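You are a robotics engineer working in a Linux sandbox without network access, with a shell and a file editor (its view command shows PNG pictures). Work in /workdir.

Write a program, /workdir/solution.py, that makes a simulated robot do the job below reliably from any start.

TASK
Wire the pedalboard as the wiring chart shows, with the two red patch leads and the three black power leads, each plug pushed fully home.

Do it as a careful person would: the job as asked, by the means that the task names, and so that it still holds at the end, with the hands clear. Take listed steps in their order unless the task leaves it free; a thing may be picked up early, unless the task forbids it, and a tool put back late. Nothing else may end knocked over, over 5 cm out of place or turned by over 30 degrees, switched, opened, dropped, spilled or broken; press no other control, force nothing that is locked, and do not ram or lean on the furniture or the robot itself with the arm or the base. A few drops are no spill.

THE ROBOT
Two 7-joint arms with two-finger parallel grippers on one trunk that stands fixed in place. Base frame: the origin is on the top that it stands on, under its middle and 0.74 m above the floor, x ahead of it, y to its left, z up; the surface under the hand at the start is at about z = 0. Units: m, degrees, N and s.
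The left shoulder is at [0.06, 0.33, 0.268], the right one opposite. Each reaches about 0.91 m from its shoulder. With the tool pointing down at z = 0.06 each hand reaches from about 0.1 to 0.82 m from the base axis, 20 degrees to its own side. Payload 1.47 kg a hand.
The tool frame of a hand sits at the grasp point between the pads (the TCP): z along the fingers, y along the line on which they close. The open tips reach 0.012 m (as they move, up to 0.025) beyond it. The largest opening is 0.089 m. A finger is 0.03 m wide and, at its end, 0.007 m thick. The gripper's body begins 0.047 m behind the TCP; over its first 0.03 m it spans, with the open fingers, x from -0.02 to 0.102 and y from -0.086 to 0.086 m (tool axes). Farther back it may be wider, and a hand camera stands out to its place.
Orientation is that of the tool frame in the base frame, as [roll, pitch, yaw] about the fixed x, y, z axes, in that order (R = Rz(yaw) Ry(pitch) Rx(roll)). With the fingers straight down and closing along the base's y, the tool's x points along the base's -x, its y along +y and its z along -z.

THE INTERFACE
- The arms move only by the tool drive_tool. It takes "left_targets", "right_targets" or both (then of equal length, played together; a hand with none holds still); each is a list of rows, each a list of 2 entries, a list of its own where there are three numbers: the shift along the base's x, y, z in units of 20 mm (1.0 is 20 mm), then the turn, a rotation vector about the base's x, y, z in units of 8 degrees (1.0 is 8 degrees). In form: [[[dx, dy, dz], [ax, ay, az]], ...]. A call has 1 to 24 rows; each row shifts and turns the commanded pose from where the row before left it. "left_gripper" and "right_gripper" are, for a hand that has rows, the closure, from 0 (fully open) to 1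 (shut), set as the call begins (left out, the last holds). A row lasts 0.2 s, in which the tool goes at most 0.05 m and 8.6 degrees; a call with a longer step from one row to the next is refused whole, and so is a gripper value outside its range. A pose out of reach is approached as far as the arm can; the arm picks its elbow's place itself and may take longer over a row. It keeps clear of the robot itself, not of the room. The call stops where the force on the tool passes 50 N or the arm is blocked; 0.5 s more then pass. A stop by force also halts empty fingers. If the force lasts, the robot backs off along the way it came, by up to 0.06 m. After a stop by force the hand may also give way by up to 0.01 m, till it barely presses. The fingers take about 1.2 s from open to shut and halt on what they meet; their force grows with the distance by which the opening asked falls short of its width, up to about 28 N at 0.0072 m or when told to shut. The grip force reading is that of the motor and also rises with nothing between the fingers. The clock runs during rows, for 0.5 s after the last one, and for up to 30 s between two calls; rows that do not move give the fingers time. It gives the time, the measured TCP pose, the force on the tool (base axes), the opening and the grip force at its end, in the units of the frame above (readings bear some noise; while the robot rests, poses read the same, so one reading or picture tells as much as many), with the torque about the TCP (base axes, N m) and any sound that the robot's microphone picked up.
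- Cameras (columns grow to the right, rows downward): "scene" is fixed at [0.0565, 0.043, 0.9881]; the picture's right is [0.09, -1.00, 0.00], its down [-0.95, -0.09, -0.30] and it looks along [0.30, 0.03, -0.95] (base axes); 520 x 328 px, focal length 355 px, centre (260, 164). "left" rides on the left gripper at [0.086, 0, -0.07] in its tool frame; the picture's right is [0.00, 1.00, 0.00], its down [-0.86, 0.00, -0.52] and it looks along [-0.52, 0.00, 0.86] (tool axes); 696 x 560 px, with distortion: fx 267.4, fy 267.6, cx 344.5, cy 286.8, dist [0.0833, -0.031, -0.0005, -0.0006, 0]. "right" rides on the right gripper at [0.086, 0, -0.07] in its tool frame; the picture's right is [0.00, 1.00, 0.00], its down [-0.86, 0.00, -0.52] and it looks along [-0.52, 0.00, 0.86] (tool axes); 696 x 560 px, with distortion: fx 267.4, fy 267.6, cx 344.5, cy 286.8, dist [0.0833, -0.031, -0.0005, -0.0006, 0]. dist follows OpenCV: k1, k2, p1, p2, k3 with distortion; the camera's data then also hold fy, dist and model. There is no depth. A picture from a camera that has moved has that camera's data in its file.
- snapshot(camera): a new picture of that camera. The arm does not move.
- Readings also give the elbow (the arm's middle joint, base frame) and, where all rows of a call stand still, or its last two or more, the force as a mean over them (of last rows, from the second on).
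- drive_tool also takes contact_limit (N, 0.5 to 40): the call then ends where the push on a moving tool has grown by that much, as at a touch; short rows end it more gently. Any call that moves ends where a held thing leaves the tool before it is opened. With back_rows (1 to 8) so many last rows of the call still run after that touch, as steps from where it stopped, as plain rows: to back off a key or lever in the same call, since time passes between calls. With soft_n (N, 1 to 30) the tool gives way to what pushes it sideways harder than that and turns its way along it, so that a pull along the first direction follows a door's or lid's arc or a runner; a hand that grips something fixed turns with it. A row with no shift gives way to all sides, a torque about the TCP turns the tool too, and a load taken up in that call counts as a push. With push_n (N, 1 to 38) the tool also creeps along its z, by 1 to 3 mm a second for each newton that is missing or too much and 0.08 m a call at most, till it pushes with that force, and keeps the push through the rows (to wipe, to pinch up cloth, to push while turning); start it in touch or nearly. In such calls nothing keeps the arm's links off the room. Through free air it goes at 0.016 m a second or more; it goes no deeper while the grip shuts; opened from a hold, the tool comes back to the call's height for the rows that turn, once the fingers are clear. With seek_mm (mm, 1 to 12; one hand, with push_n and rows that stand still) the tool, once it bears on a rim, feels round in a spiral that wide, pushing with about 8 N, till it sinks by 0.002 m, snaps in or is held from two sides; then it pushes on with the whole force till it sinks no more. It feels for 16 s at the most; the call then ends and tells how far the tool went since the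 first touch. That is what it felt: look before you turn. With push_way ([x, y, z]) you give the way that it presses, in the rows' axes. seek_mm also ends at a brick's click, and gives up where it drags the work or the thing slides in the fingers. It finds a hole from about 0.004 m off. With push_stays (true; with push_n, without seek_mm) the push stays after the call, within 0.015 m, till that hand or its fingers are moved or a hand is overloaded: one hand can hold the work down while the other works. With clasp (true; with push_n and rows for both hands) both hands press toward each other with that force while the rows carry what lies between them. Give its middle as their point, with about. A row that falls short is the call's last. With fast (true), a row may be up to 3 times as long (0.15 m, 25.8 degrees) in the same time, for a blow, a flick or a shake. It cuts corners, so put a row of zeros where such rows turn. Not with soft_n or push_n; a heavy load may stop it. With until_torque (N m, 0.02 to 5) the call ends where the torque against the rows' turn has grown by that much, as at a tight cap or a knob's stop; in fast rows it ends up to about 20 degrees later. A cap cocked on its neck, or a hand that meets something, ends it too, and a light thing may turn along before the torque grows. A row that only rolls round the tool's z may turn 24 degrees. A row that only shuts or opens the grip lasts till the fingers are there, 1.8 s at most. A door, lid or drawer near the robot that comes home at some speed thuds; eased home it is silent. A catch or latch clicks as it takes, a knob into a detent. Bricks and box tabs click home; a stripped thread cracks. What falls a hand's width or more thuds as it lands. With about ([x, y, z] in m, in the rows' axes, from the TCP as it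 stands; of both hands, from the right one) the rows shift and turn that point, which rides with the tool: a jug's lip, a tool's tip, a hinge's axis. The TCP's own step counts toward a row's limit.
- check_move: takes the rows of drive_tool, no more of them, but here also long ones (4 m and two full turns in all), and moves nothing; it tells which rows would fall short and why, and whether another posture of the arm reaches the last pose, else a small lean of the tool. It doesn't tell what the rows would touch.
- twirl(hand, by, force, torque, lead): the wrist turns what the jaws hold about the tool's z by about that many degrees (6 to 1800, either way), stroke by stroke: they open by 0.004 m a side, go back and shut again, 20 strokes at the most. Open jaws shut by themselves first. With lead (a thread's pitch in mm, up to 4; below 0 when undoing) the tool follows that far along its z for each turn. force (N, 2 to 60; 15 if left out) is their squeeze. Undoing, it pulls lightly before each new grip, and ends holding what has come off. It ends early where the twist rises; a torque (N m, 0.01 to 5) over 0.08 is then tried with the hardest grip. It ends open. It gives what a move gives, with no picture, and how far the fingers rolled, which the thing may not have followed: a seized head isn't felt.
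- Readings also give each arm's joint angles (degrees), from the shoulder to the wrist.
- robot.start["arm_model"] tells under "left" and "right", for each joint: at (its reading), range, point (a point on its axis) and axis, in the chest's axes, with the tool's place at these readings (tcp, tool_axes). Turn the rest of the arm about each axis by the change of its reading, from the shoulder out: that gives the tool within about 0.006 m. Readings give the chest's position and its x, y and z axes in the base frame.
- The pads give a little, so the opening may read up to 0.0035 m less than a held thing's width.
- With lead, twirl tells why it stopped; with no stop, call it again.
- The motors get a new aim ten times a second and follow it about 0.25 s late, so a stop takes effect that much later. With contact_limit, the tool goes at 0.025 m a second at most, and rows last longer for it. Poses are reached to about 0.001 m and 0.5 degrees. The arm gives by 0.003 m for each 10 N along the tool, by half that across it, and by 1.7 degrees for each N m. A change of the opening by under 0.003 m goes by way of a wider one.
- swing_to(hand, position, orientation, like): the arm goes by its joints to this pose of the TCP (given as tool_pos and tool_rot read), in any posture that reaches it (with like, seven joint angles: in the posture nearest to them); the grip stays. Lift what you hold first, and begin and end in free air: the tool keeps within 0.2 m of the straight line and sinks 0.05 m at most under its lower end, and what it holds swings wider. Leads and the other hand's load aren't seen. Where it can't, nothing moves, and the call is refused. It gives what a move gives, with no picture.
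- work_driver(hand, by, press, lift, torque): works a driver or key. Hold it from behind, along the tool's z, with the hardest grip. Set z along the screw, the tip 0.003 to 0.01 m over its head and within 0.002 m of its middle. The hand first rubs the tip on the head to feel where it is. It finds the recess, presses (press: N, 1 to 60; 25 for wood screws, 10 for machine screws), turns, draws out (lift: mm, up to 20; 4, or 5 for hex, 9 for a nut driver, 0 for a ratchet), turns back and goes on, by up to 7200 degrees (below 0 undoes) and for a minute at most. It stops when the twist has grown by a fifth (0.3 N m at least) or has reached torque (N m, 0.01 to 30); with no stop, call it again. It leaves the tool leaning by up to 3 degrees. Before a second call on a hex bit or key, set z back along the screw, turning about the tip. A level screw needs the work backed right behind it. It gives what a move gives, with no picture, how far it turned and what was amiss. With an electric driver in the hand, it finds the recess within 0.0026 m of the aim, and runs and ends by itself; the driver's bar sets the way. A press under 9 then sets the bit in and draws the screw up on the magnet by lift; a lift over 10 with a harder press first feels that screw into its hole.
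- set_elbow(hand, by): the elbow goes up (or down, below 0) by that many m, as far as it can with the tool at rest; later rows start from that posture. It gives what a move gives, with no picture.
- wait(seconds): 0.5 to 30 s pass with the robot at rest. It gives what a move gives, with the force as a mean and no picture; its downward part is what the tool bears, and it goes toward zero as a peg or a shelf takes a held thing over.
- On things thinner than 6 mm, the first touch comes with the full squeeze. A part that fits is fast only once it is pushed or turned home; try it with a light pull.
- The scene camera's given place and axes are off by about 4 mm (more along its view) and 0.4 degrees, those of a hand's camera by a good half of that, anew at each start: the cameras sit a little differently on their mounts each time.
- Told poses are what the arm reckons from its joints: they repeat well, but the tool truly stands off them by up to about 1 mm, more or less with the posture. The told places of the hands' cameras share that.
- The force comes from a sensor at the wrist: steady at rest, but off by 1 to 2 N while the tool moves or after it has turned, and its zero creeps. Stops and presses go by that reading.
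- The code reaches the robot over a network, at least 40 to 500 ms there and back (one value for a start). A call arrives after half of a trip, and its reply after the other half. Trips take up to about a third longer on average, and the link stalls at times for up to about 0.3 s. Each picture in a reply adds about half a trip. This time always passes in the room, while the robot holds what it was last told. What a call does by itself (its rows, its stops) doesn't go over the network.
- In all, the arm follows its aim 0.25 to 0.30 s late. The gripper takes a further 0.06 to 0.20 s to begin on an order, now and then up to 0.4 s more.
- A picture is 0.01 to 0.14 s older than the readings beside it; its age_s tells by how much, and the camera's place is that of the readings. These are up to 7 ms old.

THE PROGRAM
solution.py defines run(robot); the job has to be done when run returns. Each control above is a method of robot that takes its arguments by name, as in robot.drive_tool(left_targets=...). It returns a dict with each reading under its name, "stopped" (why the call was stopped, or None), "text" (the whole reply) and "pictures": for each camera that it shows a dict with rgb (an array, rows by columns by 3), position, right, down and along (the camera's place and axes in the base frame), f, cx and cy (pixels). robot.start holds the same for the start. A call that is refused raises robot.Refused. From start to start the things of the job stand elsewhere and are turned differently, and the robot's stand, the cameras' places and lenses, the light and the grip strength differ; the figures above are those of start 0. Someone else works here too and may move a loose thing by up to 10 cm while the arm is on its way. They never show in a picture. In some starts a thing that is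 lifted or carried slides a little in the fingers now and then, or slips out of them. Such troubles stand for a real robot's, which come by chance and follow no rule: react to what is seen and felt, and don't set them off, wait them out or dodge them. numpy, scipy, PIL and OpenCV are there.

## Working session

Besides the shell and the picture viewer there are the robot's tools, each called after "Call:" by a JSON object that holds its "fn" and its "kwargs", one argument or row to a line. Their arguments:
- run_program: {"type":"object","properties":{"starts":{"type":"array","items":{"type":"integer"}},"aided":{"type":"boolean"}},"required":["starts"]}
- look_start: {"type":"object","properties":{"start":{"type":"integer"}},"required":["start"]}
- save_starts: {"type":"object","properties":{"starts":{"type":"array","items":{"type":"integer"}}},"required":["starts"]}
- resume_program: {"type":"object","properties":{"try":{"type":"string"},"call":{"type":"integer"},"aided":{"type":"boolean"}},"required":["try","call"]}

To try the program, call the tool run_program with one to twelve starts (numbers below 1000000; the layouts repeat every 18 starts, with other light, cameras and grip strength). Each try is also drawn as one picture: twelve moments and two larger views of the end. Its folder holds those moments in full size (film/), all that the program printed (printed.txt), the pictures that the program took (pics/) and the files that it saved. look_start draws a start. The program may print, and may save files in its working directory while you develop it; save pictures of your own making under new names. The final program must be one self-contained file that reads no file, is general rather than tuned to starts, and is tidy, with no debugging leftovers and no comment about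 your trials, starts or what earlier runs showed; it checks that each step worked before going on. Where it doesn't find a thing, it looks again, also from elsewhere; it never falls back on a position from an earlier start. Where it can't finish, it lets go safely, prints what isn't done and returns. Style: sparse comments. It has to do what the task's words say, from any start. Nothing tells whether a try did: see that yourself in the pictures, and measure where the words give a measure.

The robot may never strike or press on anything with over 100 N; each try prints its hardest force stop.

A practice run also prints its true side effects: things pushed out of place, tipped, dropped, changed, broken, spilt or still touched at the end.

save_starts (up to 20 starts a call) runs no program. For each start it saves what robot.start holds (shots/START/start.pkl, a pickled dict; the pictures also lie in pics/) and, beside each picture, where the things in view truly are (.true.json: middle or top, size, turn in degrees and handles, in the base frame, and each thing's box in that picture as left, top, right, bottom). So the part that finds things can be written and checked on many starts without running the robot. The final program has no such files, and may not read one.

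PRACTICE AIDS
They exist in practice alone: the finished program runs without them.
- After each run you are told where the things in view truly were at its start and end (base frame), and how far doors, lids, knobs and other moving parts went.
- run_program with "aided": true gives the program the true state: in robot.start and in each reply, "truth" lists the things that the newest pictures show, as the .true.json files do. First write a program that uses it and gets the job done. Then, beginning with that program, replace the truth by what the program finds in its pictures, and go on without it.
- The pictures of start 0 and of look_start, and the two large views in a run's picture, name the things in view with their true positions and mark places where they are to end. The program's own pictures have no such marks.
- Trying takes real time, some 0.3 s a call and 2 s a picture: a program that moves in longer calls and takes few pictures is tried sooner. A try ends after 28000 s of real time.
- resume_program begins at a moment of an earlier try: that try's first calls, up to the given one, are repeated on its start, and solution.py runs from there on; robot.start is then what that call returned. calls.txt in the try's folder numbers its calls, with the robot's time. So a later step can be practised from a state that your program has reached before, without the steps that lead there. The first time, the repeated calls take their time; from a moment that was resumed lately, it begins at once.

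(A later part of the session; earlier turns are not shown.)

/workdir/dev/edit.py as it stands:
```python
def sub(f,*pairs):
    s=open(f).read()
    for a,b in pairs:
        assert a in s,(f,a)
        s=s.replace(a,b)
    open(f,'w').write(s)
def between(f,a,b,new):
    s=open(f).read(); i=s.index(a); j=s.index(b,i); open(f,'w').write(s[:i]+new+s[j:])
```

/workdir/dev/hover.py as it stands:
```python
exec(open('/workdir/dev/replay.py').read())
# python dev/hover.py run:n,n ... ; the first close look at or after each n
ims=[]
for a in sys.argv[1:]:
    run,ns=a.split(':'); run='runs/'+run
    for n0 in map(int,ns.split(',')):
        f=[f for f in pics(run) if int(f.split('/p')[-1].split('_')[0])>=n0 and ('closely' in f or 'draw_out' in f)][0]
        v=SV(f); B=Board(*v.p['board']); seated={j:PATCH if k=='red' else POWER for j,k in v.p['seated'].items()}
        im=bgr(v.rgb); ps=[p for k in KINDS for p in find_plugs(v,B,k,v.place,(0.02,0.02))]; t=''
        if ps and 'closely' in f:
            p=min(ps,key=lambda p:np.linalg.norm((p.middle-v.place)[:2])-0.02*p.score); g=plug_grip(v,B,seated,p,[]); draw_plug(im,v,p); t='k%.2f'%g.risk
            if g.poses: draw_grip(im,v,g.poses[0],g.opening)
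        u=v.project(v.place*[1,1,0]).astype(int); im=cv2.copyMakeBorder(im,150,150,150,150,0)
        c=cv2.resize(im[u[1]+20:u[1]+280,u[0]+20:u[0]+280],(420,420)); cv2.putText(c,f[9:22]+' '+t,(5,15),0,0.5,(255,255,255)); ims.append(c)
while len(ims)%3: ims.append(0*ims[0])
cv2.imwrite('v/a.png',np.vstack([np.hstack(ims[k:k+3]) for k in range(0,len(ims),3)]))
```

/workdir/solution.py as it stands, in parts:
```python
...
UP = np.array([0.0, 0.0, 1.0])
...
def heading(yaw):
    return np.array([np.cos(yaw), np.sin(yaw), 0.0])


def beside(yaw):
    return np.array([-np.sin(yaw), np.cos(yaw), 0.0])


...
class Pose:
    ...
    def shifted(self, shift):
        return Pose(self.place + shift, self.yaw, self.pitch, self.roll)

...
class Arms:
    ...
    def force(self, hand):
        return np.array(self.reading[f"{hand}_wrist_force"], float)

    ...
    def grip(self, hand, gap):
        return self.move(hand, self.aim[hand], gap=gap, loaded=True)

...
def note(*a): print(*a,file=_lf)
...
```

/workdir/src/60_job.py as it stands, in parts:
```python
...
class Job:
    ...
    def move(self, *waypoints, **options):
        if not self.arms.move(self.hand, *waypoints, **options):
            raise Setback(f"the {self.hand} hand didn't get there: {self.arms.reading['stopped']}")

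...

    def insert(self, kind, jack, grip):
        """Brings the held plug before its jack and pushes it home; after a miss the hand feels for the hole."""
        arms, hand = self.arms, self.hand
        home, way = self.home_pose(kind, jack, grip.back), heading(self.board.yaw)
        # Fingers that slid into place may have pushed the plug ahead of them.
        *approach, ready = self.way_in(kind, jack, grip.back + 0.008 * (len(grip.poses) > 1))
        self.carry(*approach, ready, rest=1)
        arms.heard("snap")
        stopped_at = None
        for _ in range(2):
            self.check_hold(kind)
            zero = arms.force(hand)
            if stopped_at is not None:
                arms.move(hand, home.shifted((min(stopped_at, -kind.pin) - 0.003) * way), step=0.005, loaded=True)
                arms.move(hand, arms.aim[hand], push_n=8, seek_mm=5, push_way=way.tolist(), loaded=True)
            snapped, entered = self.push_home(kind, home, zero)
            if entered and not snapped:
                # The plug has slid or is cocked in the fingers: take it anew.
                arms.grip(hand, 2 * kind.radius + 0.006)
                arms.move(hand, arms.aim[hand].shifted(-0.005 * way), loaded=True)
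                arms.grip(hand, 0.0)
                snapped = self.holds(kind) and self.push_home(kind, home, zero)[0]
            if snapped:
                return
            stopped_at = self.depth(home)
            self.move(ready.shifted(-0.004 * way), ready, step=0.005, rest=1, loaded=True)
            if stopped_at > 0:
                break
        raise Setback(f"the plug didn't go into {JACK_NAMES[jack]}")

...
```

```bash
cd /workdir && n=$(grep -n SETBACK runs/026_start109/log.txt | head -1| cut -d: -f1); sed -n "$((n-62)),$((n-12))p" runs/026_start109/log.txt | grep -v -E "push_home|check|options" | cut -c1-150; python dev/hover.py 026_start109:190,232,250; ls runs/026_start109 | grep -E "p(19|2[0-9])[0-9]"
```

```text
push [-1.  -0.2 -0.6] [-9.   0.2  1. ]
push [-0.5 -0.1 -0.6] [-15.7  -0.1   4.6]
   [192] 339.0s let_go r [445.4, -187.1, 53.6] [-180.0, -0.6, -173.1] J[18,8,2,140,0,32,-166] F[0.4, -0.2, -0.1] g23.5 
   [193] 340.1s let_go r [446.0, -187.2, 86.1] [180.0, -0.1, -173.1] J[18,3,3,140,0,37,-166] F[0.3, 0.1, 0.0] g23.5 
   [194] 342.0s overview r [445.5, -187.4, 159.8] [180.0, -0.3, -173.1] J[18,-6,3,135,0,51,-167] F[0.2, 0.0, -0.2] g21.6 
   [195] 344.0s overview~ r [433.7, 18.4, 240.3] [-180.0, -25.0, -173.1] J[37,26,0,79,12,96,-151] F[0.6, -0.1, -0.4] g21.6 
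   [196] snapshot right overview
lead red 3.2 (None, [-188.0, -148.0], -99, 0.8) (None, [-118.0, 308.0], 82, 0.81)
lead black 5.6 (None, [-244.0, -102.0], -96, 0.91) (None, [-232.0, 266.0], 91, 0.96)
lead black 8.6 (None, [-166.0, -206.0], -86, 0.72) (None, [-167.0, 63.0], 0, 0.86)
hindrances [0.28999999165534973, 0.15000000596046448, 0.0]
plan [('black', [-166, -206, -167, 63], (1, 6)), ('red', [-188, -148, -118, 308], (2, 9)), ('black', [-244, -102, -232, 266], (7, 10))] 0.49 [0.0, 0.0
MOVE black 6 [-166. -206.]
   [197] 350.8s look_down~ r [311.2, -270.5, 142.3] [179.9, -13.1, 100.6] J[5,-37,-1,164,15,55,-106] F[0.5, -0.5, -0.8] g21.6 
   [198] snapshot right look_closely
hover [ 1.3 -1.4  0. ] -2.0 0.92 back 0.019 open 0.022 entry 0 roll 0 risk 0.0 tilt 0.0
   [199] 353.0s pick_up~ r [299.7, -199.6, 160.1] [179.9, -0.1, 98.5] J[29,-36,0,160,0,56,-70] F[0.7, -1.0, -0.9] g21.6 
   [201] 354.7s come_down r [298.7, -200.6, 45.8] [180.0, -0.1, 98.5] J[29,-15,0,169,0,26,-70] F[0.8, -1.1, -0.6] g21.6 
   [202] 356.2s come_down r [299.7, -200.1, 29.5] [180.0, 0.0, 98.5] J[29,-11,0,169,0,22,-70] F[-0.2, 0.1, 0.0] g21.6 
   [203] 357.1s come_down r [299.6, -200.1, 26.5] [180.0, 0.0, 98.5] J[29,-10,0,169,0,21,-70] F[-0.2, -0.2, 0.0] g21.6 
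   [204] 358.5s come_down r [299.6, -200.1, 26.4] [180.0, 0.0, 98.5] J[29,-10,0,169,0,21,-70] F[0.0, -0.2, -0.1] g10.8 
   [205] 362.9s carry r [296.0, -175.7, 109.8] [180.0, 0.0, 98.5] J[31,-27,2,164,2,43,-66] F[0.2, -0.2, -0.5] g10.8 
   [206] 373.1s carry r [418.7, 24.6, 130.0] [179.9, 10.3, -173.0] J[39,9,8,126,-12,38,-131] F[-0.5, 0.6, 0.9] g10.8 
   [207] snapshot right sight_jack
jacks 6 [0, 1, 2, 5, 6] [ 0.2 -2.3  0. ] -0.1
   [208] 378.4s carry r [407.0, -9.7, 56.1] [-179.9, 0.0, -173.4] J[34,16,8,128,-4,36,-141] F[0.0, -0.1, -0.1] g10.8 
push [-16.6   0.3   0.4] [0. 0. 0.]
push [-13.    0.3   0.5] [ 0.1  0.1 -0.3]
push [-10.8   0.7   0.4] [-0.2  0.  -0.1]
push [-8.8  1.2  0.1] [ 0.1 -0.   0. ]
push [-7.3  0.6  1.1] [-2.3  0.5  2.6]
push [-6.1  0.6  1.3] [-2.7 -0.1  2.2]
push [-5.6  0.7  1.3] [-6.5 -1.4  4. ]
push [-5.   0.5  1.4] [-7.7  0.2  2.9]
push [-4.3  0.5  1.4] [-10.9  -0.8   4.5]
push [-4.   0.6  1.5] [-12.1  -0.9   3.3]
p196_overview.pkl
p198_look_closely.pkl
p207_sight_jack.pkl
p230_overview.pkl
p232_look_closely.pkl
p246_overview.pkl
p248_loose_plugs.pkl
p250_loose_plugs.pkl
p252_overview.pkl
p254_look_closely.pkl
p264_sight_jack.pkl
p294_overview.pkl
p297_look_closely.pkl
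```

```bash
cd /workdir && python - <<'E'
exec(open('dev/edit.py').read())
sub('src/60_job.py',("""    def insert(self, kind, jack, grip):
""","""    def is_in_hole(self):
        \"\"\"Whether the held plug's pin is felt to be held from both sides.\"\"\"
        here, loads = self.arms.aim[self.hand], []
        for side in (1, -1, 0):
            self.arms.move(self.hand, here.shifted(0.0018 * side * beside(here.yaw)), loaded=True)
            loads.append(self.arms.force(self.hand) @ beside(here.yaw))
        note("wiggle", np.round(loads, 1))
        return loads[1] - loads[0] > 5

    def insert(self, kind, jack, grip):
"""),("if entered and not snapped:","if entered and not snapped and self.is_in_hole():"))
E
cat > dev/sab2.py <<'E'


_cd,_hp,_ph,_pl=Job.come_down,Job.home_pose,Job.push_home,Job.plug
_PLAN=[(0.007,0,0),(0,0,0.003),(0.007,0,0),(0,0.003,0),(0,0,-0.003),(0.005,0,0),(0,-0.0025,0.002),(0.008,0,0),(0,0,0.0035),(0,0.0035,0)]
_now=[(0,0,0)]; _done=set()
def _plug(self,lead,jack):
    _now[0]=(0,0,0) if jack in _done else _PLAN[len(self.seated)]
    note('SAB',lead.kind.name,_now[0])
    try: _pl(self,lead,jack)
    except OutOfReach: raise
    except Setback: _done.add(jack); raise
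    finally: _now[0]=(0,0,0)
def _come_down(self,grip): return _cd(self,replace(grip,poses=[p.shifted(_now[0][0]*heading(p.yaw)) for p in grip.poses]))
def _home(self,*a):
    p=_hp(self,*a); return p.shifted(_now[0][1]*beside(p.yaw)+_now[0][2]*UP)
def _push(self,*a):
    r=_ph(self,*a); note('RESULT',r)
    if not r[0] and not r[1]: self.is_in_hole()
    return r
Job.come_down,Job.home_pose,Job.push_home,Job.plug=_come_down,_home,_push,_plug
E
sh dev/build.sh && cat dev/sab2.py >> solution.py
```

```text
(no output)
```

Call:
{"fn": "run_program", "kwargs": {
  "starts": [126,135],
  "aided": true
}}

```text
start 126: the program ran to its end; ended at 2242 s after 961 calls; force stops 0; side effects: none; picture: runs/027_start126/film.png
truly, at the start (base frame, m): red patch lead middle [0.338, 0.01, 0.003]; patch plug middle [0.338, 0.252, 0.007], turned 7.0 degrees; patch plug middle [0.338, -0.232, 0.007], turned 174.0 degrees; red patch lead middle [0.24, 0.107, 0.003]; patch plug middle [0.21, 0.347, 0.007], turned 17.0 degrees; patch plug middle [0.268, -0.133, 0.007], turned 172.0 degrees; black power lead middle [0.367, 0.033, 0.002]; power plug middle [0.369, 0.22, 0.005], turned 179.0 degrees; power plug middle [0.365, -0.154, 0.005], turned 0.0 degrees; black power lead middle [0.297, -0.014, 0.002]; power plug middle [0.292, 0.173, 0.005], turned -179.0 degrees; power plug middle [0.303, -0.201, 0.005], turned 2.0 degrees; black power lead middle [0.196, -0.007, 0.002]; power plug middle [0.165, 0.177, 0.005], turned -171.0 degrees; power plug middle [0.23, -0.191, 0.005], turned 11.0 degrees; pedalboard middle [0.487, 0.014, 0.039], turned -96.0 degrees
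truly, at the end (base frame, m): red patch lead middle [0.346, 0.09, 0.031]; patch plug middle [0.376, 0.262, 0.007], turned -133.0 degrees; patch plug middle [0.394, -0.116, 0.034], turned -154.0 degrees; red patch lead middle [0.105, 0.185, 0.003]; patch plug middle [0.223, 0.311, 0.007], turned -69.0 degrees; patch plug middle [0.235, 0.093, 0.007], turned -89.0 degrees; black power lead middle [0.318, 0.023, 0.015]; power plug middle [0.422, 0.078, 0.034], turned -96.0 degrees; power plug middle [0.399, -0.067, 0.034], turned -101.0 degrees; black power lead middle [0.34, -0.042, 0.036]; power plug middle [0.384, -0.147, 0.034], turned 79.0 degrees; power plug middle [0.403, -0.035, 0.034], turned 80.0 degrees; black power lead middle [0.342, 0.087, 0.024]; power plug middle [0.442, 0.191, 0.034], turned -90.0 degrees; power plug middle [0.409, -0.002, 0.034], turned 86.0 degrees
e now lies on the row's line, as far along as the tool got
Trying again: the lead caught or slipped: stopped in row 19 (left hand): the force on the tool changed by as much as was asked; the commanded pose now lies on the row's line, as far along as the tool got
Trying again: a finger came down on something
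Trying again: the lead caught or slipped: stopped in row 19 (right hand): the force on the tool changed by as much as was asked; the commanded pose now lies on the row's line, as far along as the tool got
Trying again: the lead caught or slipped: stopped in row 8 (right hand): the force on the tool changed by as much as was asked; the commanded pose now lies on the row's line, as far along as the tool got
Trying again: the lead caught or slipped: stopped in row 8 (right hand): the force on the tool changed by as much as was asked; the commanded pose now lies on the row's line, as far along as the tool got
Trying again: the lead caught or slipped: stopped in row 8 (right hand): the force on the tool changed by as much as was asked; the commanded pose now lies on the row's line, as far along as the tool got
Trying again: the plug didn't go into SUPPLY 12 V
Trying again: the lead caught or slipped: stopped in row 18 (right hand): the force on the tool changed by as much as was asked; the commanded pose now lies on the row's line, as far along as the tool got
Trying again: the lead caught or slipped: stopped in row 18 (right hand): the force on the tool changed by as much as was asked; the commanded pose now lies on the row's line, as far along as the tool got
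Trying again: the lead caught or slipped: stopped in row 16 (right hand): the force on the tool changed by as much as was asked; the commanded pose now lies on the row's line, as far along as the tool got
Trying again: the lead caught or slipped: stopped in row 8 (right hand): the force on the tool changed by as much as was asked; the commanded pose now lies on the row's line, as far along as the tool got
Trying again: the lead caught or slipped: stopped in row 8 (right hand): the force on the tool changed by as much as was asked; the commanded pose now lies on the row's line, as far along as the tool got
Trying again: the lead caught or slipped: stopped in row 8 (right hand): the force on the tool changed by as much as was asked; the commanded pose now lies on the row's line, as far along as the tool got
Not done: the red lead from TUNER OUT to FUZZ IN
Not done: the red lead from ECHO IN to FUZZ OUT

start 135: the program ran to its end; ended at 870 s after 532 calls; force stops 1, the hardest at 50 N; side effects: none; picture: runs/027_start135/film.png
truly, at the start (base frame, m): red patch lead middle [0.361, -0.048, 0.003]; patch plug middle [0.336, 0.193, 0.007], turned -7.0 degrees; patch plug middle [0.385, -0.288, 0.007], turned -175.0 degrees; red patch lead middle [0.284, -0.018, 0.003]; patch plug middle [0.272, 0.224, 0.007], turned 18.0 degrees; patch plug middle [0.294, -0.26, 0.007], turned 160.0 degrees; black power lead middle [0.389, 0.052, 0.002]; power plug middle [0.391, 0.238, 0.005], turned 179.0 degrees; power plug middle [0.387, -0.135, 0.005], turned 0.0 degrees; black power lead middle [0.333, 0.086, 0.002]; power plug middle [0.36, 0.27, 0.005], turned 171.0 degrees; power plug middle [0.306, -0.099, 0.005], turned -8.0 degrees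; black power lead middle [0.23, -0.08, 0.002]; power plug middle [0.219, 0.106, 0.005], turned -177.0 degrees; power plug middle [0.245, -0.266, 0.005], turned 4.0 degrees; cream control knob middle [0.398, 0.378, 0.01], turned -90.0 degrees
truly, at the end (base frame, m): red patch lead middle [0.323, -0.015, 0.016]; patch plug middle [0.426, 0.143, 0.034], turned 89.0 degrees; patch plug middle [0.425, -0.152, 0.034], turned 91.0 degrees; red patch lead middle [0.315, 0.053, 0.016]; patch plug middle [0.426, 0.192, 0.034], turned -89.0 degrees; patch plug middle [0.425, -0.086, 0.034], turned -92.0 degrees; black power lead middle [0.328, 0.02, 0.02]; power plug middle [0.415, 0.11, 0.034], turned 80.0 degrees; power plug middle [0.415, -0.037, 0.034], turned -91.0 degrees; black power lead middle [0.334, -0.027, 0.017]; power plug middle [0.415, -0.005, 0.034], turned -130.0 degrees; power plug middle [0.415, -0.119, 0.034], turned 89.0 degrees; black power lead middle [0.326, 0.125, 0.021]; power plug middle [0.415, 0.225, 0.034], turned 96.0 degrees; power plug middle [0.415, 0.029, 0.034], turned -88.0 degrees
Trying again: a finger came down on something
Trying again: the right hand didn't get there: stopped in row 9 (right hand): the force on the tool passed its limit at 50 N (the readings are from after the stop); the commanded pose is now the measured one
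Trying again: a finger came down on something
Trying again: the plug didn't go into TUNER OUT
```

```bash
cd /workdir && ls runs | tail -8 && for r in runs/027_start*; do echo == $r; grep -E "^(SAB|RESULT|wiggle|SETBACK|MOVE)" $r/log.txt | cut -c1-220 | head -120; done
```

```text
025_start119
025_start120
025_start122
025_start124
025_start133
026_start109
027_start126
027_start135
== runs/027_start126
MOVE black 8 [ -44. -179.]
SAB black (0.007, 0, 0)
RESULT (False, np.True_)
wiggle [-0.3  5.2  1.8]
RESULT (False, np.True_)
SETBACK the plug didn't go into SUPPLY 18 V
MOVE black 4 [-99. 172.]
SAB black (0.007, 0, 0)
RESULT (False, np.True_)
wiggle [-0.   6.1  4.4]
RESULT (True, np.True_)
MOVE black 8 [-268. -129.]
SAB black (0, 0, 0)
RESULT (True, np.True_)
MOVE red 9 [ -76. -251.]
SAB red (0.007, 0, 0)
RESULT (False, np.True_)
wiggle [-3.7  4.1  0. ]
RESULT (False, np.True_)
SETBACK the plug didn't go into FUZZ IN
MOVE black 6 [ -78. -236.]
SAB black (0.007, 0, 0)
RESULT (False, np.True_)
wiggle [-0.3  5.1  3.5]
RESULT (False, np.False_)
wiggle [1.3 7.1 3.3]
SETBACK the plug didn't go into SUPPLY 9 V
MOVE red 9 [ -17. -151.]
SAB red (0, 0, 0)
SETBACK the plug has moved
MOVE red 9 [ -17. -151.]
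SAB red (0, 0, 0)
SETBACK the plug has moved
MOVE red 9 [ -17. -151.]
SAB red (0, 0, 0)
SETBACK the plug has moved
MOVE red None [[-17.0, -152.0], [-123.0, 234.0]]
SETBACK the lead caught or slipped: stopped in row 19 (right hand): the force on the tool changed by as much as was asked; the commanded pose now lies on the row's line, as far along as the tool got
MOVE red None [[-99.0, 203.0], [-17.0, -151.0]]
SETBACK the lead caught or slipped: stopped in row 19 (left hand): the force on the tool changed by as much as was asked; the commanded pose now lies on the row's line, as far along as the tool got
MOVE red None [[-137.0, 231.0], [-17.0, -151.0]]
SETBACK a cable offers no grip
MOVE red None [[-137.0, 230.0], [-17.0, -152.0]]
SETBACK the lead caught or slipped: stopped in row 20 (left hand): the force on the tool changed by as much as was asked; the commanded pose now lies on the row's line, as far along as the tool got
MOVE black 6 [-151. -238.]
SAB black (0, 0, 0)
RESULT (True, np.True_)
MOVE black 1 [-283.  133.]
SAB black (0, 0.003, 0)
MOVE black 1 [-283.  133.]
MOVE black 1 [-117.   97.]
SAB black (0, 0.003, 0)
RESULT (True, np.True_)
MOVE red 9 [ -17. -151.]
SAB red (0, 0, 0)
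SETBACK the plug has moved
MOVE red 9 [ -17. -151.]
SAB red (0, 0, 0)
SETBACK the plug has moved
MOVE red 9 [ -17. -151.]
SAB red (0, 0, 0)
SETBACK the plug has moved
MOVE red None [[-119.0, 183.0], [-17.0, -151.0]]
SETBACK the lead caught or slipped: stopped in row 19 (left hand): the force on the tool changed by as much as was asked; the commanded pose now lies on the row's line, as far along as the tool got
MOVE red None [[-109.0, 233.0], [-17.0, -152.0]]
SETBACK the lead caught or slipped: stopped in row 19 (left hand): the force on the tool changed by as much as was asked; the commanded pose now lies on the row's line, as far along as the tool got
MOVE red None [[-100.0, 196.0], [-17.0, -151.0]]
SETBACK a finger came down on something
MOVE red None [[-103.0, 197.0], [-16.0, -151.0]]
SETBACK the lead caught or slipped: stopped in row 19 (right hand): the force on the tool changed by as much as was asked; the commanded pose now lies on the row's line, as far along as the tool got
MOVE red 9 [-127. -173.]
SAB red (0, 0, 0)
SETBACK the lead caught or slipped: stopped in row 8 (right hand): the force on the tool changed by as much as was asked; the commanded pose now lies on the row's line, as far along as the tool got
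MOVE red 9 [-206. -157.]
SAB red (0, 0, 0)
SETBACK the lead caught or slipped: stopped in row 8 (right hand): the force on the tool changed by as much as was asked; the commanded pose now lies on the row's line, as far along as the tool got
MOVE red 2 [-248.  272.]
SAB red (0, 0, -0.003)
MOVE red 9 [-226.  -49.]
SAB red (0, 0, 0)
SETBACK the lead caught or slipped: stopped in row 8 (right hand): the force on the tool changed by as much as was asked; the commanded pose now lies on the row's line, as far along as the tool got
MOVE black 7 [-110. -103.]
SAB black (0, 0, -0.003)
RESULT (False, np.False_)
wiggle [-1.9  2.1 -0.8]
RESULT (False, np.False_)
wiggle [0.5 5.5 4. ]
SETBACK the plug didn't go into SUPPLY 12 V
MOVE black 10 [-154. -154.]
SAB black (0, 0, -0.003)
RESULT (True, np.True_)
MOVE black 7 [-196.  -93.]
SAB black (0, 0, 0)
RESULT (False, np.True_)
wiggle [1.  6.1 4.8]
RESULT (False, np.True_)
RESULT (True, np.True_)
MOVE red None [[-99.0, 197.0], [-17.0, -151.0]]
SETBACK the lead caught or slipped: stopped in row 18 (right hand): the force on the tool changed by as much as was asked; the commanded pose now lies on the row's line, as far along as the tool got
MOVE red None [[-111.0, 250.0], [-16.0, -151.0]]
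SETBACK the lead caught or slipped: stopped in row 18 (right hand): the force on the tool changed by as much as was asked; the commanded pose now lies on the row's line, as far along as the tool got
MOVE red None [[-124.0, 222.0], [-17.0, -151.0]]
MOVE red None [[-127.0, 210.0], [-15.0, -152.0]]
SETBACK the lead caught or slipped: stopped in row 16 (right hand): the force on the tool changed by as much as was asked; the commanded pose now lies on the row's line, as far along as the tool got
MOVE red 9 [-222.    6.]
SAB red (0, 0, 0)
SETBACK the lead caught or slipped: stopped in row 8 (right hand): the force on the tool changed by as much as was asked; the commanded pose now lies on the row's line, as far along as the tool got
MOVE red 9 [-194.   42.]
SAB red (0, 0, 0)
SETBACK the lead caught or slipped: stopped in row 8 (right hand): the force on the tool changed by as much as was asked; the commanded pose now lies on the row's line, as far along as the tool got
MOVE red 9 [-184.   83.]
SAB red (0, 0, 0)
SETBACK the lead caught or slipped: stopped in row 8 (right hand): the force on the tool changed by as much as was asked; the commanded pose now lies on the row's line, as far along as the tool got
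== runs/027_start135
MOVE black 8 [ -33. -191.]
SAB black (0.007, 0, 0)
SETBACK a finger came down on something
MOVE black 8 [ -34. -191.]
SAB black (0, 0, 0)
SETBACK the right hand didn't get there: stopped in row 9 (right hand): the force on the tool passed its limit at 50 N (the readings are from after the stop); the commanded pose is now the measured one
MOVE black 4 [-36. 180.]
SAB black (0.007, 0, 0)
RESULT (True, np.True_)
MOVE black 8 [ -48. -212.]
SAB black (0, 0, 0)
SETBACK a finger came down on something
MOVE black 8 [ -49. -211.]
SAB black (0, 0, 0)
RESULT (True, np.True_)
MOVE black 7 [-81. 213.]
SAB black (0.007, 0, 0)
RESULT (False, np.True_)
wiggle [-7.2 -1.1 -4.2]
RESULT (True, np.True_)
MOVE black 10 [-111. -178.]
SAB black (0, 0.003, 0)
RESULT (True, np.True_)
MOVE red 11 [ -32. -339.]
SAB red (0, 0, -0.003)
RESULT (False, np.False_)
wiggle [-3.1  1.6  1. ]
RESULT (True, np.True_)
MOVE red 3 [-98. 111.]
SAB red (0.005, 0, 0)
RESULT (False, np.True_)
wiggle [-3.7  1.8 -0.3]
RESULT (True, np.True_)
MOVE red 9 [-136. -304.]
SAB red (0, -0.0025, 0.002)
RESULT (True, np.True_)
MOVE red 2 [-158.  210.]
SAB red (0.008, 0, 0)
RESULT (False, np.True_)
wiggle [ 3.9 10.3  8.2]
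RESULT (False, np.False_)
wiggle [3.5 9.7 5.9]
SETBACK the plug didn't go into TUNER OUT
MOVE red 2 [-113.  193.]
SAB red (0, 0, 0)
RESULT (True, np.True_)
MOVE black 6 [-184. -318.]
SAB black (0, 0, 0.0035)
MOVE black 1 [-210.   54.]
SAB black (0, 0, 0.0035)
RESULT (True, np.True_)
MOVE black 6 [-168. -118.]
SAB black (0, 0.0035, 0)
RESULT (True, np.True_)
RESULT (False, np.False_)
wiggle [0.2 4.7 1.8]
```

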